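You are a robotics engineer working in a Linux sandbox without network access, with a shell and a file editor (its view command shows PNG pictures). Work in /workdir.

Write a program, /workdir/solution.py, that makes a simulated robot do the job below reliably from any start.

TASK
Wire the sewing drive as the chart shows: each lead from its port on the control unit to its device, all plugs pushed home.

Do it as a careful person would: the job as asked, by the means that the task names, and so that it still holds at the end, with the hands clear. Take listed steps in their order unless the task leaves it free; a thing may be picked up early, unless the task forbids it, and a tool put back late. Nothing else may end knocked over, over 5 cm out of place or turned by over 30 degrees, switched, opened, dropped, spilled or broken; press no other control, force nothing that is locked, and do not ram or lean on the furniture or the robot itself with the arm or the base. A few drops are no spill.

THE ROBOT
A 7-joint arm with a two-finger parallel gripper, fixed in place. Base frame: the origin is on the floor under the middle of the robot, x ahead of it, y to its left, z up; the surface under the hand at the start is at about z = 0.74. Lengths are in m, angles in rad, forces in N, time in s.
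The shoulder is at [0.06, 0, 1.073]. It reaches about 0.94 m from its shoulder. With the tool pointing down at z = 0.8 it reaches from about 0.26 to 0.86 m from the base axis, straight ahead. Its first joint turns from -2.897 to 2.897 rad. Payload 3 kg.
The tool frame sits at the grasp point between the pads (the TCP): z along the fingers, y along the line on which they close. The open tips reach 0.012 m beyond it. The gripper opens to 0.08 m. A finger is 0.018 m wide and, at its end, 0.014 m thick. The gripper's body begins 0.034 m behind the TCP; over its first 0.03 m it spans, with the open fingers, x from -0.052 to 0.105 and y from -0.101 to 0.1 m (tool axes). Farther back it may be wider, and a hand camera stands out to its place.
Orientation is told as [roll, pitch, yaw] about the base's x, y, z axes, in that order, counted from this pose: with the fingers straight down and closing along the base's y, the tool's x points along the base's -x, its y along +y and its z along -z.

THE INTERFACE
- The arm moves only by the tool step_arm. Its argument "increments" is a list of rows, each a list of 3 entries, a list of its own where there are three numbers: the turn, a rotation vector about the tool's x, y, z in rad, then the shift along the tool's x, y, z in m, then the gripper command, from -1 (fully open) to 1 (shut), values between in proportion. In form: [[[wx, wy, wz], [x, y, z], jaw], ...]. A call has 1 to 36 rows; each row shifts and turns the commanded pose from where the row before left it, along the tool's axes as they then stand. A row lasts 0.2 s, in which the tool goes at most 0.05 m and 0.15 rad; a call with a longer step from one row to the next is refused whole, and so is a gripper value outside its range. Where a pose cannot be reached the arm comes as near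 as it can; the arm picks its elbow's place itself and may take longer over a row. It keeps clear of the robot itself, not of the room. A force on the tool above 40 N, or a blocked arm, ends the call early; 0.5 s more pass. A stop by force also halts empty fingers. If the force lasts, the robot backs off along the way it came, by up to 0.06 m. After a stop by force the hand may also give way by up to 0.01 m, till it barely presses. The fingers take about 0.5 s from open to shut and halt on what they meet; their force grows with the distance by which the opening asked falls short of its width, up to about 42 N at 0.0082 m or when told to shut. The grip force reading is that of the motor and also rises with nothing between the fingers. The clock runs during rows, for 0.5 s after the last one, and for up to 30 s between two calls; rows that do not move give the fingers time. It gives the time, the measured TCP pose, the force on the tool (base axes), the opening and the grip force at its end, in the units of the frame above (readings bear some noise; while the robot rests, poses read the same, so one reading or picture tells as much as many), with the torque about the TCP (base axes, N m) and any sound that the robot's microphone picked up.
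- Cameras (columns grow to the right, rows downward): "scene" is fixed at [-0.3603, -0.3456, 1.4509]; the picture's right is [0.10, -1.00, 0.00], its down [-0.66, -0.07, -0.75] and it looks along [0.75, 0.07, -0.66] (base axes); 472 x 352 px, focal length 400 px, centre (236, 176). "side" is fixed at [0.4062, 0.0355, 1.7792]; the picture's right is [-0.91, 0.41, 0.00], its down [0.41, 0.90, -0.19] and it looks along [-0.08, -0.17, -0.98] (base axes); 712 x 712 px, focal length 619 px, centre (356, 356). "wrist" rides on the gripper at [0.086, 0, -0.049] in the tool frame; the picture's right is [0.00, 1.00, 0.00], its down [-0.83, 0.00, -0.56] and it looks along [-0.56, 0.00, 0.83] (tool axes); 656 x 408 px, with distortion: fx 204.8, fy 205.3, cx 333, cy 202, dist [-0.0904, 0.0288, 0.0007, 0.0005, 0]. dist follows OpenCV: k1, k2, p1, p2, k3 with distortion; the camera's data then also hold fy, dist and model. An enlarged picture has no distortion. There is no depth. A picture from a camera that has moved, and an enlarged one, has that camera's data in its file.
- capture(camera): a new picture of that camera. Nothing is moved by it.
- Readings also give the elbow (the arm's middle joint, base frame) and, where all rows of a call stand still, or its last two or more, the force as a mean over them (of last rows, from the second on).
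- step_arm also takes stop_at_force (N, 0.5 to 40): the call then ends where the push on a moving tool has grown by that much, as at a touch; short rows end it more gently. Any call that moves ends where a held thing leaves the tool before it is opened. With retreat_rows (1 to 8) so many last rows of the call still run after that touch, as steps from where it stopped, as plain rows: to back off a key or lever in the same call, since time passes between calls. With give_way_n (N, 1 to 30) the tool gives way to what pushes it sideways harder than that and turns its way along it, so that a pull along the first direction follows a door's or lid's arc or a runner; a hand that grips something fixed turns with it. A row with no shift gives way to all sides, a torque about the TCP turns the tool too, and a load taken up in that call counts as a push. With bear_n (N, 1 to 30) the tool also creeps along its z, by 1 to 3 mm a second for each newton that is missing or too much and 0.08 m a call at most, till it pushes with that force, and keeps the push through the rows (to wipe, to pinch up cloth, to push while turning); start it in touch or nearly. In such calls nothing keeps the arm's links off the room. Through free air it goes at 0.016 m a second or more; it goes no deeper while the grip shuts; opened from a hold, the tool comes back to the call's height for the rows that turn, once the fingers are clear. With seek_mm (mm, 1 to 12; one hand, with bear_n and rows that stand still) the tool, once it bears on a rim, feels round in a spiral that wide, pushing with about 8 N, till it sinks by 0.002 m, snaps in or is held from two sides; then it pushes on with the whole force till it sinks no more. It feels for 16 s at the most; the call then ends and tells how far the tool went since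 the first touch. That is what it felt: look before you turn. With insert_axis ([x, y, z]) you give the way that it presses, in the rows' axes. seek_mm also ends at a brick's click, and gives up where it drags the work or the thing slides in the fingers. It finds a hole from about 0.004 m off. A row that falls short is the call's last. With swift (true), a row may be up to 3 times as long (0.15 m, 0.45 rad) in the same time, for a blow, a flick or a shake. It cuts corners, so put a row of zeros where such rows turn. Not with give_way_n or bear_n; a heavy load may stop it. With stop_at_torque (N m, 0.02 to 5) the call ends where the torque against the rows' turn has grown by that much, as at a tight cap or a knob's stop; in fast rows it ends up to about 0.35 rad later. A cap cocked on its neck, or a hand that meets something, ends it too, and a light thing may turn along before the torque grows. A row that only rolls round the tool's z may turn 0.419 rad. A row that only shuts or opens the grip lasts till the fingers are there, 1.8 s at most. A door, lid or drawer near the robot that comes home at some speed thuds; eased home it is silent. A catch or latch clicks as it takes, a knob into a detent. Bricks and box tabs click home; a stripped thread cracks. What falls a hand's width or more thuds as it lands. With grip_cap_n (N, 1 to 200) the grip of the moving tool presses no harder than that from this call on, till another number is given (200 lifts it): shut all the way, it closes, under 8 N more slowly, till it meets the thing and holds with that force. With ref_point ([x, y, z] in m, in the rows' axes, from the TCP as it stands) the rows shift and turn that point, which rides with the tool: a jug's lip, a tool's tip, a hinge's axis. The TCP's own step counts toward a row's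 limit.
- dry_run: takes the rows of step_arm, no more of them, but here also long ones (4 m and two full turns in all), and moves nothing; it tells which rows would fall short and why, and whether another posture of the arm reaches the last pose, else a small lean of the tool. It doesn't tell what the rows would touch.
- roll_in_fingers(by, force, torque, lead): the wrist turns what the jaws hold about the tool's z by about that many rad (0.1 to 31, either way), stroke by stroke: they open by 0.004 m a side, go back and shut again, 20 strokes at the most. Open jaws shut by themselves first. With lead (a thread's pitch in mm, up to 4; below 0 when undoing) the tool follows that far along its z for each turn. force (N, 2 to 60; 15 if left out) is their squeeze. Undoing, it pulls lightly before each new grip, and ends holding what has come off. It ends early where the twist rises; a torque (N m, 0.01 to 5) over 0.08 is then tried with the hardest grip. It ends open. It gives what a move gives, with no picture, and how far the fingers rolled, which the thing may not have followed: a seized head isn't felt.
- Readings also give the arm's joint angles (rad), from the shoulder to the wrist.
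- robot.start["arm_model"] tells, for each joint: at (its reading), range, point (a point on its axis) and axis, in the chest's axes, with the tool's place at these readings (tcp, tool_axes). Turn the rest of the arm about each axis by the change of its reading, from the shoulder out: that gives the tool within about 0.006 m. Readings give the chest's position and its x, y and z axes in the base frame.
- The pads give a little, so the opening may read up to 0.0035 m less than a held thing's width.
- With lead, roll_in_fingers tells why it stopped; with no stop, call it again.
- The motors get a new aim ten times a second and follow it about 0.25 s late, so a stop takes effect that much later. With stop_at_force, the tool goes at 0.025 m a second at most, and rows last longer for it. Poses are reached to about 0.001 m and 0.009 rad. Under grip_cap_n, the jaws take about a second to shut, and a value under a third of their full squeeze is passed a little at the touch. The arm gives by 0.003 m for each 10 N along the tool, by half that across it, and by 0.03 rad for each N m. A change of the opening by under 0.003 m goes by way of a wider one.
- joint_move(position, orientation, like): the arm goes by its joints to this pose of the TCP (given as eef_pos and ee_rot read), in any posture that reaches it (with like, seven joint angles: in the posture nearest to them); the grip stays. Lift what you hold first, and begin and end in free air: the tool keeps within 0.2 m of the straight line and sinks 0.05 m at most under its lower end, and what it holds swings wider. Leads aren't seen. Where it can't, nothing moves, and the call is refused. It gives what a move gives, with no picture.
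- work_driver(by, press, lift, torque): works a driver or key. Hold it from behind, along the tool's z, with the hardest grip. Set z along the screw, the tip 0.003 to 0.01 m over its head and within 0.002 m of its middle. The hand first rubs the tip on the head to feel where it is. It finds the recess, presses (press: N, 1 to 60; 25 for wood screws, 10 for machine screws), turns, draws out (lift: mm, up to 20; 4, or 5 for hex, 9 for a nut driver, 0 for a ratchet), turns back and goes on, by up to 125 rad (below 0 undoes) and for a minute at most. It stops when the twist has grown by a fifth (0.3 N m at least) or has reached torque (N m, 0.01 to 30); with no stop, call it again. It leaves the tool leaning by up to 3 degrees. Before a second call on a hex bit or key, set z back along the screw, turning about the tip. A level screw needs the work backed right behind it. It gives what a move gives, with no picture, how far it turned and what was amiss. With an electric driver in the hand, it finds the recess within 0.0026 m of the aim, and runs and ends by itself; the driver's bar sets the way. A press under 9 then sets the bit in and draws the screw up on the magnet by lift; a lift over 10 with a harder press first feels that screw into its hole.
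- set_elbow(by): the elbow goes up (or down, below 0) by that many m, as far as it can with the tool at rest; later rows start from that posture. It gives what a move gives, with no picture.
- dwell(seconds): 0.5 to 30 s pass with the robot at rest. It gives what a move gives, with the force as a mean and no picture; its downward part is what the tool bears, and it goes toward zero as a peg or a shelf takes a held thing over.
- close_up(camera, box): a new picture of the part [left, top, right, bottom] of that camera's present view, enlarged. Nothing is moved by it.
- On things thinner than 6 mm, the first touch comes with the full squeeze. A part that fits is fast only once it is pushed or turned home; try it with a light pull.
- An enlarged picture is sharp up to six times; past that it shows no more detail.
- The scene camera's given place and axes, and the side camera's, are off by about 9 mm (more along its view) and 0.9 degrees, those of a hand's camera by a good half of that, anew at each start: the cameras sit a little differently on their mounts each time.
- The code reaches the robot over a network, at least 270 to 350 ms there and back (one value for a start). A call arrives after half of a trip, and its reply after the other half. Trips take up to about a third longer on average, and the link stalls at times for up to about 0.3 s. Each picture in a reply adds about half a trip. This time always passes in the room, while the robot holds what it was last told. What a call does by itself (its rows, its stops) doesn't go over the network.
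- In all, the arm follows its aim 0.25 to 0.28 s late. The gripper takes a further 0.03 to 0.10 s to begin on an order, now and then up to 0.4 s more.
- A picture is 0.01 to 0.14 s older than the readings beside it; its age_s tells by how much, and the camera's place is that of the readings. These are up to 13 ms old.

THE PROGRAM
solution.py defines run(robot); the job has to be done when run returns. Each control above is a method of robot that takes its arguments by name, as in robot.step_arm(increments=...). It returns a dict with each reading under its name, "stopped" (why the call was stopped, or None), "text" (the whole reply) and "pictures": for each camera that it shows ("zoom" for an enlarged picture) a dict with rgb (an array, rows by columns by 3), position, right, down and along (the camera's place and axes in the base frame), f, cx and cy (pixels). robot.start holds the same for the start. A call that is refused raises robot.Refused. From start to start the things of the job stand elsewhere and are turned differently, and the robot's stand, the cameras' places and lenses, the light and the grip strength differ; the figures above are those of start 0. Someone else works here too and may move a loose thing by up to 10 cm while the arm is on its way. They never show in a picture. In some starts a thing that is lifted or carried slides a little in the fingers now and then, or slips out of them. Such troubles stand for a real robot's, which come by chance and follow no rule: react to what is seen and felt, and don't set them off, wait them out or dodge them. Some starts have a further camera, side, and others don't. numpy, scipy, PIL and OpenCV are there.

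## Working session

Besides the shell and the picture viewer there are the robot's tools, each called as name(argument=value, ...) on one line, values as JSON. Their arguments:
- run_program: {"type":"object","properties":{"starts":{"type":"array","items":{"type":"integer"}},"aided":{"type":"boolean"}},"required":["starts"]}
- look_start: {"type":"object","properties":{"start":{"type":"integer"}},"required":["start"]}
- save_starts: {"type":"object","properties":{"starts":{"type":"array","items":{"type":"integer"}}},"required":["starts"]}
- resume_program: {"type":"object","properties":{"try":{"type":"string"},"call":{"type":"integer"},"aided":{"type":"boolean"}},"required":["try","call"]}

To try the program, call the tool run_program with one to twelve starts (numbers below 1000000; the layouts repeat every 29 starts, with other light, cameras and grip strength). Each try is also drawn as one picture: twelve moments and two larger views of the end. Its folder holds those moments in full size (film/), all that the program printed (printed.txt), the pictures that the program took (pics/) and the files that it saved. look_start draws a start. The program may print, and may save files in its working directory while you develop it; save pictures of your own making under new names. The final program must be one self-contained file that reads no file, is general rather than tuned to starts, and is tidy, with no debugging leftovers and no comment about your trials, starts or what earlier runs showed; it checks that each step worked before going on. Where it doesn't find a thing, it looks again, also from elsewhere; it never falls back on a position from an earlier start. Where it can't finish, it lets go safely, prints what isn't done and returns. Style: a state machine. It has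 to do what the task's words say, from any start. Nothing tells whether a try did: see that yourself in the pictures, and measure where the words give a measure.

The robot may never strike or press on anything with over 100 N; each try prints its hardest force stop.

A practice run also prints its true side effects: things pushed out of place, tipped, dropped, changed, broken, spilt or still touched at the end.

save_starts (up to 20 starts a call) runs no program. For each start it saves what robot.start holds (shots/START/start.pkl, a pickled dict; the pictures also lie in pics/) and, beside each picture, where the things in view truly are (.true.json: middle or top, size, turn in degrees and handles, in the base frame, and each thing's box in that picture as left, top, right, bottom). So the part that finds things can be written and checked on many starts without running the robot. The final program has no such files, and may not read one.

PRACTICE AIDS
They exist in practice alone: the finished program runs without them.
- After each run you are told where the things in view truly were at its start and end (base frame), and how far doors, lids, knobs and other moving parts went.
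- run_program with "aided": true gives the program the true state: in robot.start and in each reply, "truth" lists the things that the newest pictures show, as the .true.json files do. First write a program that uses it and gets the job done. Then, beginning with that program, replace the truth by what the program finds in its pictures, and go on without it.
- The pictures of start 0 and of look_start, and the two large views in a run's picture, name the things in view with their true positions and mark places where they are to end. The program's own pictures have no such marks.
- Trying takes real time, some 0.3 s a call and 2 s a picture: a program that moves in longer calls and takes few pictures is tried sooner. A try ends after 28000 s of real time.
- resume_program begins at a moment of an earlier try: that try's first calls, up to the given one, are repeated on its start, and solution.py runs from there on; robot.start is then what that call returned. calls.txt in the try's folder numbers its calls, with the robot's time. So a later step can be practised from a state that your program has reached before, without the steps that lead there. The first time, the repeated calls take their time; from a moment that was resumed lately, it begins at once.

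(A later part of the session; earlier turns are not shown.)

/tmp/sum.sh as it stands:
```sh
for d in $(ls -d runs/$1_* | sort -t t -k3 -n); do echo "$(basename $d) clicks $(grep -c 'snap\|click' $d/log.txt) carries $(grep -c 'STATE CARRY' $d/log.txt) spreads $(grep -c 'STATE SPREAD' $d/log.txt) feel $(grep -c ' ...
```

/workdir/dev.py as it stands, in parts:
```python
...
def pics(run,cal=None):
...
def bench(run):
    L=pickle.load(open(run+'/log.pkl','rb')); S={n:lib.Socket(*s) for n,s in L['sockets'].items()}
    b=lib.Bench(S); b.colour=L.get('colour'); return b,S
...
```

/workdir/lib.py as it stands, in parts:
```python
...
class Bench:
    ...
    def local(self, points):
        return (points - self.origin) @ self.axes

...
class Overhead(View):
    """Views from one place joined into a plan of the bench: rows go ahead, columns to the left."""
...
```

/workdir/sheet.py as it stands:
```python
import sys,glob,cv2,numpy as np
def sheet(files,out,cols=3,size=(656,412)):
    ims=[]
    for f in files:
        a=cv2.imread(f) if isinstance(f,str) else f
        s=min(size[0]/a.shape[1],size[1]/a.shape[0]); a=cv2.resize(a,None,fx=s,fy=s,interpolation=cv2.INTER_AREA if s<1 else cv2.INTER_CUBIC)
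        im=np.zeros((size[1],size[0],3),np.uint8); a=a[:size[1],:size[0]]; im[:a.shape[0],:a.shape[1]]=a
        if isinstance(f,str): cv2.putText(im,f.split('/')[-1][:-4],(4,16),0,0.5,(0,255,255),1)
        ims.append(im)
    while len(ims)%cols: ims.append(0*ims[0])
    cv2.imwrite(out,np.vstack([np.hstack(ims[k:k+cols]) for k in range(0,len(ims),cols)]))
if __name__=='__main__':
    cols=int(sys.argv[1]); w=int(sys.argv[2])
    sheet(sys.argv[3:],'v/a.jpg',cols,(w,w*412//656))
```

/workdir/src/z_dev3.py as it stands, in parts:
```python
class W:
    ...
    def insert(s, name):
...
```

run_program(starts=[37,50,39,41,42,43,45,46,49,57,58,47], aided=true)

```text
start 37: the program ran to its end; ended at 2069 s after 928 calls; force stops 0; side effects: none; picture: runs/021_start37/film.png
truly, at the start (base frame, m): green lead middle [0.203, -0.249, 0.745]; green plug middle [0.302, -0.252, 0.748], turned -137.0 degrees; green plug middle [0.247, -0.362, 0.748], turned -129.0 degrees; yellow lead middle [0.394, -0.014, 0.743]; yellow plug middle [0.495, -0.062, 0.748], turned -151.0 degrees; yellow plug middle [0.381, -0.125, 0.748], turned -151.0 degrees; red lead middle [0.018, -0.482, 0.743]; red plug middle [0.131, -0.493, 0.748], turned -130.0 degrees; red plug middle [0.046, -0.592, 0.748], turned -130.0 degrees; blue lead middle [0.214, -0.256, 0.743]; blue plug middle [0.293, -0.334, 0.748], turned -169.0 degrees; blue plug middle [0.163, -0.358, 0.748], turned -173.0 degrees
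truly, at the end (base frame, m): green lead middle [0.366, -0.196, 0.772]; green plug middle [0.347, -0.325, 0.776], turned 45.0 degrees; green plug middle [0.495, -0.177, 0.776], turned 45.0 degrees; yellow lead middle [0.194, -0.361, 0.76]; yellow plug middle [0.315, -0.355, 0.776], turned -135.0 degrees; yellow plug middle [0.186, -0.483, 0.776], turned -135.0 degrees; red lead middle [0.297, -0.261, 0.759]; red plug middle [0.424, -0.248, 0.776], turned -134.0 degrees; red plug middle [0.285, -0.387, 0.776], turned -135.0 degrees; blue lead middle [0.126, -0.432, 0.762]; blue plug middle [0.253, -0.417, 0.776], turned -135.0 degrees; blue plug middle [0.112, -0.558, 0.776], turned -135.0 degrees; pink footbed middle [-0.05, -0.622, 0.762], turned -135.0 degrees; heel strap middle [0.039, -0.732, 0.771], turned -135.0 degrees; cork midsole middle [-0.113, -0.686, 0.766], turned -135.0 degrees; sole board middle [-0.113, -0.686, 0.75], turned -135.0 degrees
T 856 GRASP_PLUG something lies under the fingers
END 8 1 928

start 50: the program ran to its end; ended at 1124 s after 519 calls; force stops 0; side effects: none; picture: runs/021_start50/film.png
truly, at the start (base frame, m): green lead middle [0.275, -0.149, 0.745]; green plug middle [0.348, -0.242, 0.748], turned -173.0 degrees; green plug middle [0.222, -0.24, 0.748], turned -169.0 degrees; yellow lead middle [0.394, -0.05, 0.743]; yellow plug middle [0.497, -0.009, 0.748], turned -104.0 degrees; yellow plug middle [0.466, -0.135, 0.748], turned -104.0 degrees; red lead middle [0.081, -0.267, 0.742]; red plug middle [0.17, -0.336, 0.748], turned -163.0 degrees; red plug middle [0.046, -0.375, 0.748], turned -163.0 degrees; blue lead middle [0.277, -0.163, 0.743]; blue plug middle [0.39, -0.169, 0.748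], turned -131.0 degrees; blue plug middle [0.299, -0.274, 0.748], turned -131.0 degrees
truly, at the end (base frame, m): green lead middle [0.403, -0.161, 0.762]; green plug middle [0.531, -0.142, 0.776], turned -135.0 degrees; green plug middle [0.383, -0.29, 0.776], turned -135.0 degrees; yellow lead middle [0.23, -0.326, 0.758]; yellow plug middle [0.35, -0.319, 0.776], turned -135.0 degrees; yellow plug middle [0.222, -0.448, 0.776], turned -135.0 degrees; red lead middle [0.333, -0.228, 0.758]; red plug middle [0.46, -0.212, 0.776], turned -135.0 degrees; red plug middle [0.321, -0.352, 0.776], turned -135.0 degrees; blue lead middle [0.164, -0.396, 0.763]; blue plug middle [0.288, -0.382, 0.776], turned -135.0 degrees; blue plug middle [0.148, -0.522, 0.776], turned -135.0 degrees; pink footbed middle [-0.014, -0.587, 0.762], turned -135.0 degrees; heel strap middle [0.074, -0.696, 0.771], turned -135.0 degrees; cork midsole middle [-0.078, -0.651, 0.766], turned -135.0 degrees; sole board middle [-0.078, -0.651, 0.75], turned -135.0 degrees
END 8 0 519

start 39: the program ran to its end; ended at 741 s after 381 calls; force stops 0; side effects: none; picture: runs/021_start39/film.png
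truly, at the start (base frame, m): green lead middle [0.235, -0.248, 0.745]; green plug middle [0.345, -0.28, 0.748], turned -141.0 degrees; green plug middle [0.238, -0.362, 0.748], turned -141.0 degrees; yellow lead middle [0.382, 0.036, 0.742]; yellow plug middle [0.49, 0.011, 0.748], turned -139.0 degrees; yellow plug middle [0.392, -0.075, 0.748], turned -139.0 degrees; red lead middle [0.054, -0.325, 0.743]; red plug middle [0.158, -0.37, 0.748], turned -148.0 degrees; red plug middle [0.047, -0.438, 0.748], turned -148.0 degrees; blue lead middle [0.276, -0.224, 0.743]; blue plug middle [0.387, -0.234, 0.748], turned -132.0 degrees; blue plug middle [0.301, -0.332, 0.748], turned -131.0 degrees
truly, at the end (base frame, m): green lead middle [0.438, -0.123, 0.766]; green plug middle [0.566, -0.106, 0.776], turned -135.0 degrees; green plug middle [0.418, -0.254, 0.776], turned -135.0 degrees; yellow lead middle [0.264, -0.289, 0.762]; yellow plug middle [0.386, -0.284, 0.776], turned -135.0 degrees; yellow plug middle [0.256, -0.412, 0.776], turned -135.0 degrees; red lead middle [0.368, -0.189, 0.762]; red plug middle [0.495, -0.177, 0.776], turned -134.0 degrees; red plug middle [0.356, -0.316, 0.776], turned -135.0 degrees; blue lead middle [0.198, -0.36, 0.763]; blue plug middle [0.323, -0.346, 0.776], turned -135.0 degrees; blue plug middle [0.183, -0.487, 0.776], turned -135.0 degrees; pink footbed middle [0.021, -0.551, 0.762], turned -135.0 degrees; heel strap middle [0.109, -0.661, 0.771], turned -135.0 degrees; cork midsole middle [-0.043, -0.615, 0.766], turned -135.0 degrees; sole board middle [-0.043, -0.615, 0.75], turned -135.0 degrees
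END 8 0 381

start 41: the program ran to its end; ended at 818 s after 390 calls; force stops 0; side effects: none; picture: runs/021_start41/film.png
truly, at the start (base frame, m): green lead middle [0.3, 0.17, 0.743]; green plug middle [0.312, 0.283, 0.748], turned -41.0 degrees; green plug middle [0.41, 0.197, 0.748], turned -41.0 degrees; yellow lead middle [0.1, 0.455, 0.743]; yellow plug middle [0.075, 0.563, 0.748], turned -23.0 degrees; yellow plug middle [0.195, 0.514, 0.748], turned -23.0 degrees; red lead middle [0.437, 0.043, 0.743]; red plug middle [0.462, 0.153, 0.748], turned -47.0 degrees; red plug middle [0.55, 0.057, 0.748], turned -47.0 degrees; blue lead middle [0.196, 0.362, 0.743]; blue plug middle [0.232, 0.468, 0.748], turned -55.0 degrees; blue plug middle [0.307, 0.362, 0.748], turned -55.0 degrees; pink footbed middle [0.622, 0.021, 0.762], turned -45.0 degrees; cork midsole middle [0.686, -0.043, 0.766], turned -45.0 degrees; heel strap middle [0.732, 0.109, 0.771], turned -45.0 degrees; sole board middle [0.686, -0.042, 0.75], turned -45.0 degrees
truly, at the end (base frame, m): green lead middle [0.194, 0.437, 0.771]; green plug middle [0.177, 0.566, 0.776], turned -45.0 degrees; green plug middle [0.325, 0.418, 0.776], turned -45.0 degrees; yellow lead middle [0.36, 0.263, 0.765]; yellow plug middle [0.355, 0.386, 0.776], turned -45.0 degrees; yellow plug middle [0.483, 0.257, 0.776], turned -45.0 degrees; red lead middle [0.259, 0.368, 0.764]; red plug middle [0.248, 0.495, 0.776], turned -45.0 degrees; red plug middle [0.387, 0.356, 0.776], turned -45.0 degrees; blue lead middle [0.43, 0.197, 0.767]; blue plug middle [0.417, 0.324, 0.776], turned -45.0 degrees; blue plug middle [0.558, 0.183, 0.776], turned -45.0 degrees; pink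 footbed middle [0.622, 0.021, 0.762], turned -45.0 degrees; heel strap middle [0.732, 0.109, 0.771], turned -45.0 degrees; cork midsole middle [0.686, -0.043, 0.766], turned -45.0 degrees; sole board middle [0.686, -0.042, 0.75], turned -45.0 degrees
END 8 0 390

start 42: the program ran to its end; ended at 772 s after 386 calls; force stops 0; side effects: none; picture: runs/021_start42/film.png
truly, at the start (base frame, m): green lead middle [0.282, 0.208, 0.744]; green plug middle [0.292, 0.321, 0.748], turned -40.0 degrees; green plug middle [0.391, 0.237, 0.748], turned -40.0 degrees; yellow lead middle [0.073, 0.359, 0.743]; yellow plug middle [0.067, 0.47, 0.748], turned -33.0 degrees; yellow plug middle [0.177, 0.4, 0.748], turned -33.0 degrees; red lead middle [0.445, 0.113, 0.743]; red plug middle [0.453, 0.226, 0.748], turned -39.0 degrees; red plug middle [0.554, 0.144, 0.748], turned -39.0 degrees; blue lead middle [0.225, 0.258, 0.743]; blue plug middle [0.233, 0.369, 0.748], turned -40.0 degrees; blue plug middle [0.333, 0.286, 0.748], turned -40.0 degrees; wiring chart middle [0.565, 0.653, 0.873], turned -46.0 degrees
truly, at the end (base frame, m): green lead middle [0.23, 0.402, 0.768]; green plug middle [0.213, 0.531, 0.776], turned -45.0 degrees; green plug middle [0.36, 0.383, 0.776], turned -45.0 degrees; yellow lead middle [0.396, 0.228, 0.763]; yellow plug middle [0.39, 0.35, 0.777], turned -45.0 degrees; yellow plug middle [0.519, 0.222, 0.776], turned -45.0 degrees; red lead middle [0.294, 0.334, 0.763]; red plug middle [0.283, 0.46, 0.776], turned -45.0 degrees; red plug middle [0.422, 0.321, 0.776], turned -45.0 degrees; blue lead middle [0.468, 0.16, 0.764]; blue plug middle [0.452, 0.288, 0.776], turned -45.0 degrees; blue plug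 middle [0.593, 0.148, 0.776], turned -45.0 degrees; pink footbed middle [0.657, -0.014, 0.762], turned -45.0 degrees; heel strap middle [0.767, 0.074, 0.771], turned -45.0 degrees; cork midsole middle [0.721, -0.078, 0.766], turned -45.0 degrees; sole board middle [0.721, -0.078, 0.75], turned -45.0 degrees
END 8 0 386

start 43: the program ran to its end; ended at 3204 s after 1301 calls; force stops 1, the hardest at 40 N; side effects: none; picture: runs/021_start43/film.png
truly, at the start (base frame, m): green lead middle [0.337, 0.153, 0.743]; green plug middle [0.299, 0.26, 0.748], turned -16.0 degrees; green plug middle [0.425, 0.225, 0.748], turned -16.0 degrees; yellow lead middle [0.074, 0.417, 0.743]; yellow plug middle [0.056, 0.528, 0.748], turned -26.0 degrees; yellow plug middle [0.172, 0.47, 0.748], turned -26.0 degrees; red lead middle [0.406, 0.048, 0.743]; red plug middle [0.432, 0.158, 0.748], turned -48.0 degrees; red plug middle [0.519, 0.061, 0.748], turned -48.0 degrees; blue lead middle [0.244, 0.29, 0.743]; blue plug middle [0.232, 0.389, 0.748], turned -21.0 degrees; blue plug middle [0.353, 0.342, 0.748], turned -21.0 degrees; wiring chart middle [0.595, 0.542, 0.873], turned -61.0 degrees
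truly, at the end (base frame, m): green lead middle [0.076, 0.427, 0.745]; green plug middle [0.124, 0.471, 0.749], turned -112.0 degrees; green plug middle [0.104, 0.457, 0.75], turned 48.0 degrees; yellow lead middle [-0.019, 0.547, 0.743]; yellow plug middle [0.009, 0.645, 0.748], turned -53.0 degrees; yellow plug middle [0.081, 0.578, 0.748], turned -36.0 degrees; red lead middle [0.4, 0.047, 0.743]; red plug middle [0.413, 0.161, 0.748], turned -44.0 degrees; red plug middle [0.519, 0.061, 0.748], turned -48.0 degrees; blue lead middle [0.244, 0.291, 0.743]; blue plug middle [0.232, 0.389, 0.748], turned -21.0 degrees; blue plug middle [0.353, 0.344, 0.748], turned -21.0 degrees
T 63 PINCH_CABLE something lies under the fingers
T 72 PINCH_CABLE the green lead is no longer where it was
T 81 PINCH_CABLE the green lead is no longer where it was
T 90 PINCH_CABLE the green lead is no longer where it was
T 101 PINCH_CABLE something lies under the fingers
T 127 PINCH_CABLE the green lead is no longer where it was
T 136 PINCH_CABLE the green lead is no longer where it was
T 145 PINCH_CABLE the green lead is no longer where it was
Not done: the green lead is not plugged into treadle.
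Not done: the green lead is not plugged into A.
Not done: the yellow lead is not plugged into lamp.
Not done: the yellow lead is not plugged into B.
Not done: the red lead is not plugged into motor.
Not done: the red lead is not plugged into C.
Not done: the blue lead is not plugged into lift.
Not done: the blue lead is not plugged into D.
END 0 8 1301

start 45: the program ran to its end; ended at 727 s after 363 calls; force stops 0; side effects: none; picture: runs/021_start45/film.png
truly, at the start (base frame, m): green lead middle [0.205, 0.33, 0.743]; green plug middle [0.25, 0.434, 0.748], turned -56.0 degrees; green plug middle [0.317, 0.323, 0.748], turned -59.0 degrees; yellow lead middle [0.009, 0.405, 0.742]; yellow plug middle [0.013, 0.517, 0.748], turned -38.0 degrees; yellow plug middle [0.116, 0.437, 0.748], turned -38.0 degrees; red lead middle [0.442, 0.059, 0.743]; red plug middle [0.421, 0.17, 0.748], turned -25.0 degrees; red plug middle [0.539, 0.115, 0.748], turned -25.0 degrees; blue lead middle [0.198, 0.354, 0.745]; blue plug middle [0.212, 0.464, 0.748], turned -42.0 degrees; blue plug middle [0.306, 0.379, 0.748], turned -44.0 degrees; pink footbed middle [0.587, 0.057, 0.762], turned -45.0 degrees; heel strap middle [0.696, 0.145, 0.771], turned -45.0 degrees; wiring chart middle [0.479, 0.666, 0.873], turned -53.0 degrees
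truly, at the end (base frame, m): green lead middle [0.16, 0.472, 0.767]; green plug middle [0.142, 0.601, 0.776], turned -45.0 degrees; green plug middle [0.289, 0.454, 0.776], turned -45.0 degrees; yellow lead middle [0.325, 0.3, 0.761]; yellow plug middle [0.319, 0.421, 0.776], turned -45.0 degrees; yellow plug middle [0.448, 0.293, 0.776], turned -45.0 degrees; red lead middle [0.224, 0.404, 0.762]; red plug middle [0.212, 0.531, 0.776], turned -45.0 degrees; red plug middle [0.352, 0.391, 0.776], turned -45.0 degrees; blue lead middle [0.396, 0.233, 0.763]; blue plug middle [0.382, 0.359, 0.776], turned -45.0 degrees; blue plug middle [0.522, 0.218, 0.776], turned -45.0 degrees; pink footbed middle [0.587, 0.057, 0.762], turned -45.0 degrees; heel strap middle [0.696, 0.145, 0.771], turned -45.0 degrees; cork midsole middle [0.651, -0.007, 0.766], turned -45.0 degrees; sole board middle [0.651, -0.007, 0.75], turned -45.0 degrees
END 8 0 363

start 46: the program ran to its end; ended at 694 s after 356 calls; force stops 0; side effects: none; picture: runs/021_start46/film.png
truly, at the start (base frame, m): green lead middle [0.397, 0.226, 0.743]; green plug middle [0.443, 0.329, 0.748], turned -59.0 degrees; green plug middle [0.51, 0.218, 0.748], turned -59.0 degrees; yellow lead middle [0.192, 0.369, 0.744]; yellow plug middle [0.22, 0.475, 0.748], turned -48.0 degrees; yellow plug middle [0.305, 0.379, 0.748], turned -52.0 degrees; red lead middle [0.523, 0.019, 0.743]; red plug middle [0.48, 0.123, 0.748], turned -13.0 degrees; red plug middle [0.607, 0.095, 0.748], turned -13.0 degrees; blue lead middle [0.262, 0.325, 0.743]; blue plug middle [0.278, 0.435, 0.748], turned -43.0 degrees; blue plug middle [0.371, 0.345, 0.748], turned -45.0 degrees
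truly, at the end (base frame, m): green lead middle [0.266, 0.437, 0.767]; green plug middle [0.248, 0.566, 0.776], turned -45.0 degrees; green plug middle [0.395, 0.418, 0.776], turned -45.0 degrees; yellow lead middle [0.431, 0.264, 0.762]; yellow plug middle [0.425, 0.386, 0.776], turned -45.0 degrees; yellow plug middle [0.554, 0.257, 0.776], turned -45.0 degrees; red lead middle [0.33, 0.368, 0.763]; red plug middle [0.319, 0.495, 0.776], turned -45.0 degrees; red plug middle [0.458, 0.356, 0.776], turned -45.0 degrees; blue lead middle [0.502, 0.198, 0.763]; blue plug middle [0.488, 0.324, 0.776], turned -45.0 degrees; blue plug middle [0.628, 0.183, 0.776], turned -45.0 degrees; pink footbed middle [0.693, 0.021, 0.762], turned -45.0 degrees; heel strap middle [0.802, 0.109, 0.771], turned -45.0 degrees; cork midsole middle [0.757, -0.043, 0.766], turned -45.0 degrees; sole board middle [0.757, -0.042, 0.75], turned -45.0 degrees
END 8 0 356

start 49: the program ran to its end; ended at 3245 s after 1355 calls; force stops 0; side effects: none; picture: runs/021_start49/film.png
truly, at the start (base frame, m): green lead middle [0.302, 0.25, 0.743]; green plug middle [0.386, 0.317, 0.748], turned -87.0 degrees; green plug middle [0.401, 0.213, 0.748], turned -74.0 degrees; yellow lead middle [0.117, 0.511, 0.743]; yellow plug middle [0.125, 0.622, 0.748], turned -40.0 degrees; yellow plug middle [0.225, 0.538, 0.748], turned -40.0 degrees; red lead middle [0.457, 0.119, 0.743]; red plug middle [0.521, 0.212, 0.748], turned -70.0 degrees; red plug middle [0.566, 0.09, 0.748], turned -70.0 degrees; blue lead middle [0.252, 0.363, 0.743]; blue plug middle [0.247, 0.472, 0.748], turned -36.0 degrees; blue plug middle [0.358, 0.404, 0.748], turned -34.0 degrees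; wiring chart middle [0.589, 0.634, 0.873], turned -54.0 degrees
truly, at the end (base frame, m): green lead middle [0.302, 0.25, 0.743]; green plug middle [0.386, 0.317, 0.748], turned -87.0 degrees; green plug middle [0.401, 0.213, 0.748], turned -74.0 degrees; yellow lead middle [0.015, 0.582, 0.744]; yellow plug middle [0.051, 0.668, 0.748], turned -67.0 degrees; yellow plug middle [0.098, 0.622, 0.748], turned -17.0 degrees; red lead middle [0.457, 0.119, 0.743]; red plug middle [0.521, 0.212, 0.748], turned -70.0 degrees; red plug middle [0.566, 0.09, 0.748], turned -70.0 degrees; blue lead middle [0.252, 0.363, 0.743]; blue plug middle [0.247, 0.472, 0.748], turned -36.0 degrees; blue plug middle [0.358, 0.404, 0.748], turned -34.0 degrees
Not done: the green lead is not plugged into treadle.
Not done: the green lead is not plugged into A.
Not done: the yellow lead is not plugged into lamp.
Not done: the yellow lead is not plugged into B.
Not done: the red lead is not plugged into motor.
Not done: the red lead is not plugged into C.
Not done: the blue lead is not plugged into lift.
Not done: the blue lead is not plugged into D.
END 0 0 1355

start 57: the program ran to its end; ended at 1524 s after 671 calls; force stops 0; side effects: none; picture: runs/021_start57/film.png
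truly, at the start (base frame, m): green lead middle [0.348, 0.252, 0.743]; green plug middle [0.316, 0.361, 0.748], turned -19.0 degrees; green plug middle [0.439, 0.319, 0.748], turned -19.0 degrees; yellow lead middle [0.123, 0.429, 0.743]; yellow plug middle [0.107, 0.54, 0.748], turned -27.0 degrees; yellow plug middle [0.222, 0.481, 0.748], turned -27.0 degrees; red lead middle [0.474, 0.126, 0.743]; red plug middle [0.546, 0.214, 0.748], turned -75.0 degrees; red plug middle [0.58, 0.088, 0.748], turned -75.0 degrees; blue lead middle [0.286, 0.331, 0.744]; blue plug middle [0.312, 0.44, 0.748], turned -49.0 degrees; blue plug middle [0.397, 0.342, 0.748], turned -49.0 degrees; pink footbed middle [0.693, 0.021, 0.762], turned -45.0 degrees
truly, at the end (base frame, m): green lead middle [0.266, 0.436, 0.767]; green plug middle [0.248, 0.566, 0.776], turned -45.0 degrees; green plug middle [0.396, 0.418, 0.776], turned -45.0 degrees; yellow lead middle [0.432, 0.264, 0.76]; yellow plug middle [0.426, 0.386, 0.776], turned -45.0 degrees; yellow plug middle [0.554, 0.257, 0.776], turned -45.0 degrees; red lead middle [0.33, 0.368, 0.762]; red plug middle [0.319, 0.495, 0.776], turned -44.0 degrees; red plug middle [0.458, 0.356, 0.776], turned -45.0 degrees; blue lead middle [0.502, 0.197, 0.764]; blue plug middle [0.488, 0.324, 0.776], turned -45.0 degrees; blue plug middle [0.628, 0.183, 0.776], turned -45.0 degrees; pink footbed middle [0.693, 0.021, 0.762], turned -45.0 degrees; heel strap middle [0.802, 0.109, 0.771], turned -45.0 degrees; cork midsole middle [0.757, -0.043, 0.766], turned -45.0 degrees; sole board middle [0.757, -0.042, 0.75], turned -45.0 degrees
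END 8 0 671

start 58: the program ran to its end; ended at 746 s after 376 calls; force stops 0; side effects: none; picture: runs/021_start58/film.png
truly, at the start (base frame, m): green lead middle [0.211, -0.243, 0.743]; green plug middle [0.317, -0.207, 0.748], turned -106.0 degrees; green plug middle [0.281, -0.331, 0.748], turned -106.0 degrees; yellow lead middle [0.423, -0.004, 0.743]; yellow plug middle [0.53, -0.038, 0.748], turned -144.0 degrees; yellow plug middle [0.425, -0.115, 0.748], turned -144.0 degrees; red lead middle [0.037, -0.31, 0.741]; red plug middle [0.143, -0.274, 0.748], turned -106.0 degrees; red plug middle [0.107, -0.399, 0.748], turned -106.0 degrees; blue lead middle [0.367, -0.049, 0.744]; blue plug middle [0.469, -0.097, 0.748], turned -150.0 degrees; blue plug middle [0.354, -0.16, 0.748], turned -151.0 degrees; wiring chart middle [0.61, -0.512, 0.873], turned -143.0 degrees
truly, at the end (base frame, m): green lead middle [0.472, -0.089, 0.768]; green plug middle [0.602, -0.071, 0.776], turned -135.0 degrees; green plug middle [0.453, -0.219, 0.776], turned -135.0 degrees; yellow lead middle [0.299, -0.255, 0.762]; yellow plug middle [0.421, -0.248, 0.776], turned -135.0 degrees; yellow plug middle [0.293, -0.377, 0.776], turned -135.0 degrees; red lead middle [0.404, -0.153, 0.762]; red plug middle [0.531, -0.142, 0.776], turned -135.0 degrees; red plug middle [0.391, -0.281, 0.776], turned -135.0 degrees; blue lead middle [0.233, -0.325, 0.764]; blue plug middle [0.359, -0.311, 0.776], turned -135.0 degrees; blue plug middle [0.218, -0.452, 0.776], turned -135.0 degrees; pink footbed middle [0.057, -0.516, 0.762], turned -135.0 degrees; heel strap middle [0.145, -0.626, 0.771], turned -135.0 degrees; cork midsole middle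 [-0.007, -0.58, 0.766], turned -135.0 degrees; sole board middle [-0.007, -0.58, 0.75], turned -135.0 degrees
END 8 0 376

start 47: the program ran to its end; ended at 719 s after 358 calls; force stops 0; side effects: none; picture: runs/021_start47/film.png
truly, at the start (base frame, m): green lead middle [0.406, 0.155, 0.743]; green plug middle [0.437, 0.264, 0.748], turned -51.0 degrees; green plug middle [0.519, 0.163, 0.748], turned -51.0 degrees; yellow lead middle [0.238, 0.287, 0.744]; yellow plug middle [0.255, 0.397, 0.748], turned -44.0 degrees; yellow plug middle [0.348, 0.306, 0.748], turned -45.0 degrees; red lead middle [0.551, -0.004, 0.743]; red plug middle [0.558, 0.108, 0.748], turned -39.0 degrees; red plug middle [0.66, 0.027, 0.748], turned -39.0 degrees; blue lead middle [0.316, 0.293, 0.743]; blue plug middle [0.32, 0.405, 0.748], turned -38.0 degrees; blue plug middle [0.423, 0.325, 0.748], turned -38.0 degrees
truly, at the end (base frame, m): green lead middle [0.301, 0.401, 0.766]; green plug middle [0.283, 0.531, 0.776], turned -45.0 degrees; green plug middle [0.431, 0.383, 0.776], turned -45.0 degrees; yellow lead middle [0.467, 0.228, 0.762]; yellow plug middle [0.461, 0.35, 0.776], turned -45.0 degrees; yellow plug middle [0.589, 0.222, 0.776], turned -45.0 degrees; red lead middle [0.365, 0.333, 0.762]; red plug middle [0.354, 0.46, 0.776], turned -45.0 degrees; red plug middle [0.493, 0.321, 0.776], turned -45.0 degrees; blue lead middle [0.537, 0.162, 0.764]; blue plug middle [0.523, 0.288, 0.776], turned -45.0 degrees; blue plug middle [0.664, 0.148, 0.776], turned -45.0 degrees; pink footbed middle [0.728, -0.014, 0.762], turned -45.0 degrees; heel strap middle [0.838, 0.074, 0.771], turned -45.0 degrees; cork midsole middle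 [0.792, -0.078, 0.766], turned -45.0 degrees; sole board middle [0.792, -0.078, 0.75], turned -45.0 degrees
END 8 0 358
```

```bash
cd /workdir; sh /tmp/sum.sh 021; grep -v '^   #\|^STATE\|fit\|truth\|gap' runs/021_start49/log.txt | head -40 | cut -c1-220
```

```text
021_start37 clicks 8 carries 35 spreads 1 feel 0 leant 0 refused 0 END 8 troubles 1 calls 928
TROUBLE GRASP_PLUG something lies under the fingers
021_start39 clicks 8 carries 6 spreads 1 feel 1 leant 0 refused 0 END 8 troubles 0 calls 381
021_start41 clicks 8 carries 8 spreads 0 feel 1 leant 0 refused 0 END 8 troubles 0 calls 390
021_start42 clicks 8 carries 8 spreads 0 feel 0 leant 0 refused 0 END 8 troubles 0 calls 386
021_start43 clicks 0 carries 65 spreads 0 feel 0 leant 0 refused 0 END 0 troubles 8 calls 1301
TROUBLE PINCH_CABLE something lies under the fingers
TROUBLE PINCH_CABLE the green lead is no longer where it was
TROUBLE PINCH_CABLE the green lead is no longer where it was
TROUBLE PINCH_CABLE the green lead is no longer where it was
TROUBLE PINCH_CABLE something lies under the fingers
TROUBLE PINCH_CABLE the green lead is no longer where it was
TROUBLE PINCH_CABLE the green lead is no longer where it was
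TROUBLE PINCH_CABLE the green lead is no longer where it was
021_start45 clicks 8 carries 6 spreads 0 feel 0 leant 0 refused 0 END 8 troubles 0 calls 363
021_start46 clicks 8 carries 6 spreads 0 feel 0 leant 0 refused 0 END 8 troubles 0 calls 356
021_start47 clicks 8 carries 6 spreads 0 feel 0 leant 0 refused 0 END 8 troubles 0 calls 358
021_start49 clicks 0 carries 74 spreads 0 feel 0 leant 0 refused 0 END 0 troubles 0 calls 1355
021_start50 clicks 8 carries 15 spreads 0 feel 1 leant 0 refused 0 END 8 troubles 0 calls 519
021_start57 clicks 8 carries 24 spreads 0 feel 1 leant 0 refused 0 END 8 troubles 0 calls 671
021_start58 clicks 8 carries 6 spreads 0 feel 2 leant 0 refused 0 END 8 troubles 0 calls 376
shoulder?
    lead green [(-94, -48, -44), (-157, -132, -29)] bend [-238.0, -8.0] len 304 {}
    lead yellow [(-61, 352, 5), (-50, 223, 6)] bend [-194.0, 275.0] len 302 {}
    lead red [(-73, -217, -26), (-128, -335, -25)] bend [-222.0, -218.0] len 302 {}
    lead blue [(-81, 161, 12), (-51, 33, 9)] bend [-196.0, 69.0] len 308 {}
    plan ready [] stuck [] [('yellow', 0.4), ('green', 0.255), ('yellow', -0.105), ('red', 0.4), ('blue', -0.25), ('red', 0.08)]
    carry yellow [-0.215  0.4    0.025] handle [-0.194  0.275] 87 s 0.001
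    lead green [(-94, -48, -44), (-157, -132, -29)] bend [-238.0, -8.0] len 304 {}
    lead yellow [(-83, 450, -14), (-79, 359, 21)] bend [-217.0, 400.0] len 294 {}
    lead red [(-73, -217, -25), (-128, -335, -25)] bend [-221.0, -218.0] len 304 {}
    lead blue [(-81, 160, 12), (-51, 33, 8)] bend [-196.0, 70.0] len 306 {}
    plan ready [] stuck [] [('yellow', 0.4), ('green', 0.255), ('yellow', -0.105), ('red', 0.4), ('blue', -0.25), ('red', 0.08)]
    carry yellow [-0.215  0.4    0.025] handle [-0.217  0.4  ] 92 s 0.001
    lead green [(-94, -48, -44), (-157, -132, -29)] bend [-238.0, -8.0] len 304 {}
    lead yellow [(-80, 442, -18), (-80, 363, 24)] bend [-217.0, 401.0] len 294 {}
    lead red [(-73, -217, -25), (-128, -335, -25)] bend [-221.0, -218.0] len 304 {}
    lead blue [(-81, 160, 11), (-51, 33, 8)] bend [-196.0, 68.0] len 308 {}
    plan ready [] stuck [] [('yellow', 0.4), ('green', 0.255), ('yellow', -0.105), ('red', 0.4), ('blue', -0.25), ('red', 0.08)]
    carry yellow [-0.215  0.4    0.025] handle [-0.217  0.401] 91 s 0.001
    lead green [(-94, -47, -43), (-157, -131, -29)] bend [-238.0, -8.0] len 304 {}
    lead yellow [(-84, 446, -16), (-81, 369, 29)] bend [-218.0, 398.0] len 294 {}
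    lead red [(-73, -217, -25), (-128, -335, -25)] bend [-222.0, -219.0] len 302 {}
    lead blue [(-81, 161, 12), (-51, 33, 9)] bend [-196.0, 69.0] len 308 {}
    plan ready [] stuck [] [('yellow', 0.4), ('green', 0.255), ('yellow', -0.105), ('red', 0.4), ('blue', -0.25), ('red', 0.08)]
    carry yellow [-0.215  0.4    0.025] handle [-0.218  0.398] 93 s 0.001
    lead green [(-94, -48, -44), (-157, -132, -29)] bend [-238.0, -8.0] len 304 {}
    lead yellow [(-80, 441, -18), (-80, 375, 31)] bend [-216.0, 399.0] len 294 {}
    lead red [(-73, -217, -25), (-128, -335, -25)] bend [-221.0, -217.0] len 304 {}
    lead blue [(-81, 161, 12), (-51, 33, 9)] bend [-195.0, 68.0] len 308 {}
    plan ready [] stuck [] [('yellow', 0.4), ('green', 0.255), ('yellow', -0.105), ('red', 0.4), ('blue', -0.25), ('red', 0.08)]
    carry yellow [-0.215  0.4    0.025] handle [-0.216  0.399] 92 s 0.001
    lead green [(-94, -48, -44), (-157, -132, -29)] bend [-238.0, -8.0] len 304 {}
    lead yellow [(-81, 448, -15), (-78, 367, 25)] bend [-216.0, 399.0] len 296 {}
    lead red [(-73, -217, -26), (-128, -334, -25)] bend [-221.0, -218.0] len 304 {}
    lead blue [(-81, 161, 12), (-51, 33, 9)] bend [-196.0, 69.0] len 308 {}
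    plan ready [] stuck [] [('yellow', 0.4), ('green', 0.255), ('yellow', -0.105), ('red', 0.4), ('blue', -0.25), ('red', 0.08)]
    carry yellow [-0.215  0.4    0.025] handle [-0.216  0.399] 94 s -0.0
    lead green [(-94, -48, -44), (-157, -132, -29)] bend [-237.0, -8.0] len 304 {}
    lead yellow [(-79, 451, -13), (-79, 368, 25)] bend [-216.0, 400.0] len 296 {}
    lead red [(-73, -217, -25), (-127, -335, -25)] bend [-221.0, -218.0] len 302 {}
```

```bash
cd /workdir; grep -v '^   #\|fit\|truth\|gap' runs/021_start43/log.txt | grep -v 'STATE \(SURVEY\|RECOVER\|PINCH\|CARRY\)' | head -120 | cut -c1-200; cat /tmp/ov2.py
```

```text
shoulder?
STATE FIND_PORTS 0
STATE CALIBRATE 2
STATE FIND_DEVICES 12
    lead green [(-145, -30, 32), (-81, -142, 29)] bend [-232.0, -152.0] len 300 {}
    lead yellow [(-126, 334, 20), (-84, 211, 20)] bend [-235.0, 225.0] len 300 {}
    lead red [(-122, -194, -3), (-130, -323, -3)] bend [-261.0, -250.0] len 302 {}
    lead blue [(-99, 112, 25), (-46, -8, 20)] bend [-207.0, 24.0] len 240 {}
STATE CHOOSE 20
    plan ready [] stuck [] [('yellow', 0.4), ('green', 0.255), ('yellow', -0.105), ('red', 0.4), ('blue', -0.25), ('red', 0.08)]
    carry yellow [-0.215  0.399  0.025] handle [-0.235  0.225] 103 s -0.001
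    lead green [(-145, -30, 32), (-81, -143, 29)] bend [-232.0, -153.0] len 300 {}
    lead yellow [(-80, 452, -8), (-79, 345, 8)] bend [-217.0, 397.0] len 298 {}
    lead red [(-122, -194, -3), (-130, -324, -3)] bend [-260.0, -250.0] len 304 {}
    lead blue [(-99, 112, 25), (-46, -8, 21)] bend [-207.0, 24.0] len 240 {}
STATE CHOOSE 39
    plan ready [] stuck [] [('green', 0.255), ('yellow', -0.105), ('red', 0.4), ('blue', -0.25), ('red', 0.08)]
    carry green [-0.215  0.255  0.025] handle [-0.232 -0.153] 119 s 0.0
    lead green [(-47, -56, 114), (-62, -95, -58)] bend [-77.0, -133.0] len 52 {}
    lead yellow [(-80, 451, -8), (-79, 345, 8)] bend [-217.0, 398.0] len 298 {}
    lead red [(-122, -194, -3), (-130, -323, -3)] bend [-260.0, -249.0] len 304 {}
    lead blue [(-100, 112, 25)] bend [-207.0, 24.0] len 344 {'green': 21}
STATE CHOOSE 57
    plan ready [] stuck [] [('yellow', -0.105), ('red', 0.255), ('blue', -0.25), ('red', 0.08)]
    carry yellow [-0.215 -0.104  0.025] handle [-0.217  0.398] 88 s 0.001
TROUBLE PINCH_CABLE something lies under the fingers
    lead green [(-131, 433, 35), (-144, 370, -102)] bend [-134.0, 335.0] len 130 {}
    lead yellow [(-80, 452, -9), (-79, 345, 8)] bend [-217.0, 399.0] len 300 {'green': 16}
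    lead red [(-122, -194, -3), (-130, -324, -3)] bend [-260.0, -249.0] len 304 {}
    lead blue [(-99, 112, 25), (-46, -8, 21)] bend [-206.0, 22.0] len 306 {}
STATE CHOOSE 69
    plan ready [] stuck [] [('green', 0.255), ('yellow', -0.105), ('red', 0.4), ('blue', -0.25), ('red', 0.08)]
    carry green [-0.205  0.223  0.025] handle [-0.123  0.339] -154 s -0.034
TROUBLE PINCH_CABLE the green lead is no longer where it was
    lead green [(-132, 433, 35), (-144, 371, -101)] bend [-131.0, 336.0] len 126 {}
    lead yellow [(-80, 452, -9), (-80, 345, 8)] bend [-218.0, 399.0] len 300 {'green': 16}
    lead red [(-123, -194, -3), (-130, -324, -3)] bend [-260.0, -249.0] len 304 {}
    lead blue [(-100, 112, 25), (-46, -8, 21)] bend [-206.0, 22.0] len 306 {}
STATE CHOOSE 78
    plan ready [] stuck [] [('green', 0.255), ('yellow', -0.105), ('red', 0.4), ('blue', -0.25), ('red', 0.08)]
    carry green [-0.204  0.222  0.025] handle [-0.122  0.34 ] -152 s -0.036
TROUBLE PINCH_CABLE the green lead is no longer where it was
    lead green [(-131, 433, 35), (-144, 370, -101)] bend [-132.0, 335.0] len 128 {}
    lead yellow [(-80, 452, -8), (-80, 345, 8)] bend [-217.0, 398.0] len 300 {'green': 16}
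    lead red [(-122, -194, -3), (-130, -324, -3)] bend [-260.0, -250.0] len 302 {}
    lead blue [(-100, 112, 25), (-47, -8, 21)] bend [-206.0, 22.0] len 306 {}
STATE CHOOSE 87
    plan ready [] stuck [] [('green', 0.255), ('yellow', -0.105), ('red', 0.4), ('blue', -0.25), ('red', 0.08)]
    carry green [-0.205  0.223  0.025] handle [-0.123  0.339] -154 s -0.034
TROUBLE PINCH_CABLE the green lead is no longer where it was
    lead green [(-132, 433, 35), (-145, 371, -101)] bend [-136.0, 335.0] len 130 {}
    lead yellow [(-80, 452, -9), (-80, 345, 8)] bend [-218.0, 398.0] len 300 {'green': 15}
    lead red [(-122, -194, -3), (-130, -323, -3)] bend [-260.0, -250.0] len 302 {}
    lead blue [(-100, 112, 25), (-47, -8, 21)] bend [-206.0, 22.0] len 306 {}
STATE CHOOSE 96
    plan ready [] stuck [] [('green', 0.255), ('yellow', -0.105), ('red', 0.4), ('blue', -0.25), ('red', 0.08)]
    carry green [-0.204  0.288  0.025] handle [-0.15   0.338] 165 s 0.036
TROUBLE PINCH_CABLE something lies under the fingers
    lead green [(-131, 433, 36), (-142, 372, -107)] bend [-134.0, 343.0] len 126 {}
    lead yellow [(-80, 452, -9), (-79, 345, 8)] bend [-217.0, 399.0] len 300 {}
    lead red [(-122, -194, -3), (-130, -324, -3)] bend [-260.0, -250.0] len 304 {}
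    lead blue [(-100, 112, 25), (-46, -8, 21)] bend [-206.0, 22.0] len 306 {}
STATE CHOOSE 107
    take green None [-142.  372.    8.]
STATE GRASP_PLUG 107
STATE DRAG_LEAD 114
    lead green [(-154, 172, 75), (-145, 49, -153)] bend [-160.0, 21.0] len 288 {}
    lead yellow [(-112, 376, 45), (-88, 155, 8)] bend [-206.0, 237.0] len 302 {'green': 4}
    lead red [(-122, -194, -3), (-130, -324, -3)] bend [-260.0, -250.0] len 304 {}
    lead blue [(-99, 112, 25), (-46, -8, 22)] bend [-205.0, 22.0] len 306 {'green': 3}
STATE CHOOSE 124
    plan ready [] stuck [] [('green', -0.105), ('yellow', 0.4), ('green', 0.255), ('yellow', -0.105), ('red', 0.4), ('blue', -0.25), ('red', 0.08)]
    carry green [-0.197 -0.064  0.025] handle [-0.183  0.059] 99 s 0.046
TROUBLE PINCH_CABLE the green lead is no longer where it was
    lead green [(-153, 172, 75), (-145, 49, -153)] bend [-160.0, 21.0] len 288 {}
    lead yellow [(-112, 376, 45), (-87, 155, 8)] bend [-205.0, 237.0] len 302 {'green': 4}
    lead red [(-122, -194, -3), (-130, -324, -3)] bend [-260.0, -250.0] len 302 {}
    lead blue [(-99, 112, 25), (-46, -8, 21)] bend [-205.0, 22.0] len 306 {'green': 2}
STATE CHOOSE 133
    plan ready [] stuck [] [('green', -0.105), ('yellow', 0.4), ('green', 0.255), ('yellow', -0.105), ('red', 0.4), ('blue', -0.25), ('red', 0.08)]
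    carry green [-0.198 -0.065  0.025] handle [-0.118  0.019] 18 s 0.044
TROUBLE PINCH_CABLE the green lead is no longer where it was
    lead green [(-154, 172, 75), (-145, 49, -153)] bend [-160.0, 21.0] len 288 {}
    lead yellow [(-113, 376, 45), (-88, 155, 8)] bend [-206.0, 237.0] len 302 {'green': 5}
    lead red [(-122, -194, -3), (-130, -324, -3)] bend [-260.0, -250.0] len 306 {}
    lead blue [(-100, 112, 25), (-46, -8, 21)] bend [-206.0, 22.0] len 306 {'green': 3}
STATE CHOOSE 142
    plan ready [] stuck [] [('green', -0.105), ('yellow', 0.4), ('green', 0.255), ('yellow', -0.105), ('red', 0.4), ('blue', -0.25), ('red', 0.08)]
    carry green [-0.197 -0.064  0.025] handle [-0.184  0.059] 98 s 0.046
TROUBLE PINCH_CABLE the green lead is no longer where it was
    lead green [(-154, 172, 75), (-145, 49, -152)] bend [-160.0, 21.0] len 288 {}
    lead yellow [(-113, 376, 45), (-88, 155, 8)] bend [-206.0, 237.0] len 302 {'green': 4}
    lead red [(-122, -194, -3), (-130, -324, -3)] bend [-260.0, -250.0] len 304 {}
    lead blue [(-100, 112, 25), (-46, -8, 21)] bend [-206.0, 22.0] len 306 {'green': 3}
STATE CHOOSE 151
    plan ready [] stuck [] [('green', -0.105), ('yellow', 0.4), ('green', 0.255), ('yellow', -0.105), ('red', 0.4), ('blue', -0.25), ('red', 0.08)]
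    carry green [-0.143 -0.05   0.025] handle [-0.176  0.115] 67 s 0.104
    lead green [(-83, -34, 19), (-130, -225, 33)] bend [-208.0, -137.0] len 308 {}
    lead yellow [(-112, 376, 45), (-87, 154, -4)] bend [-211.0, 242.0] len 302 {}
    lead red [(-122, -194, -3), (-130, -324, -4)] bend [-260.0, -249.0] len 304 {'green': 3}
    lead blue [(-99, 112, 25), (-45, -7, 22)] bend [-205.0, 23.0] len 302 {}
STATE CHOOSE 170
    plan ready [] stuck [] [('yellow', 0.4), ('green', 0.255), ('yellow', -0.105), ('red', 0.4), ('blue', -0.25), ('red', 0.08)]
    carry yellow [-0.215  0.4    0.025] handle [-0.211  0.242] 88 s 0.0
    lead green [(-83, -34, 17), (-130, -225, 33)] bend [-208.0, -139.0] len 306 {}
    lead yellow [(-77, 451, -7), (-73, 352, 10)] bend [-215.0, 396.0] len 300 {}
    lead red [(-122, -194, -3), (-130, -324, -3)] bend [-260.0, -250.0] len 304 {'green': 3}
    lead blue [(-99, 112, 25), (-45, -7, 21)] bend [-205.0, 23.0] len 302 {}
STATE CHOOSE 189
    plan ready [] stuck [] [('green', 0.255), ('yellow', -0.105), ('red', 0.4), ('blue', -0.25), ('red', 0.08)]
    carry green [-0.215  0.254  0.025] handle [-0.208 -0.139] 74 s -0.001
    lead green [(-114, 255, -68), (-140, 250, 90)] bend [-225.0, 255.0] len 152 {}
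    lead yellow [(-77, 451, -7), (-73, 352, 10)] bend [-215.0, 398.0] len 298 {}
    lead red [(-134, -179, 1), (-130, -324, -3)] bend [-263.0, -249.0] len 304 {}
    lead blue [(-99, 112, 25), (-45, -7, 21)] bend [-204.0, 21.0] len 306 {}
STATE CHOOSE 208
    plan ready [] stuck [] [('green', 0.255), ('yellow', -0.105), ('red', 0.4), ('blue', -0.25), ('red', 0.08)]
    carry green [-0.211  0.275  0.025] handle [-0.22   0.274] 65 s 0.02
    lead green [(-114, 255, -69), (-140, 234, 72)] bend [-229.0, 258.0] len 154 {}
    lead yellow [(-77, 450, -7), (-73, 352, 10)] bend [-215.0, 397.0] len 298 {}
import sys; sys.path.insert(0,'/workdir')
import dev,lib,cv2,numpy as np
from sheet import sheet
ims=[]
for a in sys.argv[1:]:
    run,ws=a.split(':'); run='runs/'+run.replace('/','_start'); P=dev.pics(run); b,S=dev.bench(run)
    pairs=[(n,n+1) for n in sorted(P) if n+1 in P and b.local(P[n].p)[2]>0.35]
    for w in ws.split(','):
        n,c=pairs[int(w[1:])] if w[0]=='i' else min(pairs,key=lambda p:abs(p[0]-int(w)))
        o=lib.Overhead([P[n],P[c]],b,[]); im=o.rgb[::-1,::-1,::-1].copy(); cv2.putText(im,'%s %d'%(a.split(':')[0],n),(4,360),0,0.8,(0,255,255),2); ims.append(im)
sheet(ims,'v/a.jpg',2 if len(ims)<=6 else 3,(720,296) if len(ims)<=6 else (560,230))
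```

```bash
cd /workdir; cat > /tmp/lab.py <<'EOF'
import sys; sys.path.insert(0,'/workdir')
import dev,lib,cv2,numpy as np
from sheet import sheet
ims=[]
COL=np.array([[0,0,0],[0,255,0],[0,255,255],[0,0,255],[255,0,0],[128,128,128]],np.uint8)
for a in sys.argv[1:]:
    run,ws=a.split(':'); run='runs/'+run.replace('/','_start'); P=dev.pics(run); b,S=dev.bench(run)
    pairs=[(n,n+1) for n in sorted(P) if n+1 in P and b.local(P[n].p)[2]>0.35]
    for w in ws.split(','):
        n,c=pairs[int(w[1:])] if w[0]=='i' else min(pairs,key=lambda p:abs(p[0]-int(w)))
        o=lib.Overhead([P[n],P[c]],b,[]); im=o.rgb[::-1,::-1,::-1].copy(); cv2.putText(im,'%s %d'%(a.split(':')[0],n),(4,360),0,0.8,(0,255,255),2); ims.append(im)
        ims.append(COL[o.labels][::-1,::-1].copy())
sheet(ims,'v/a.jpg',2,(720,296))
EOF
python3 /tmp/lab.py 021/49:i1 021/43:i2,i3 021/37:i6 021/57:i6
```

```text
(no output)
```

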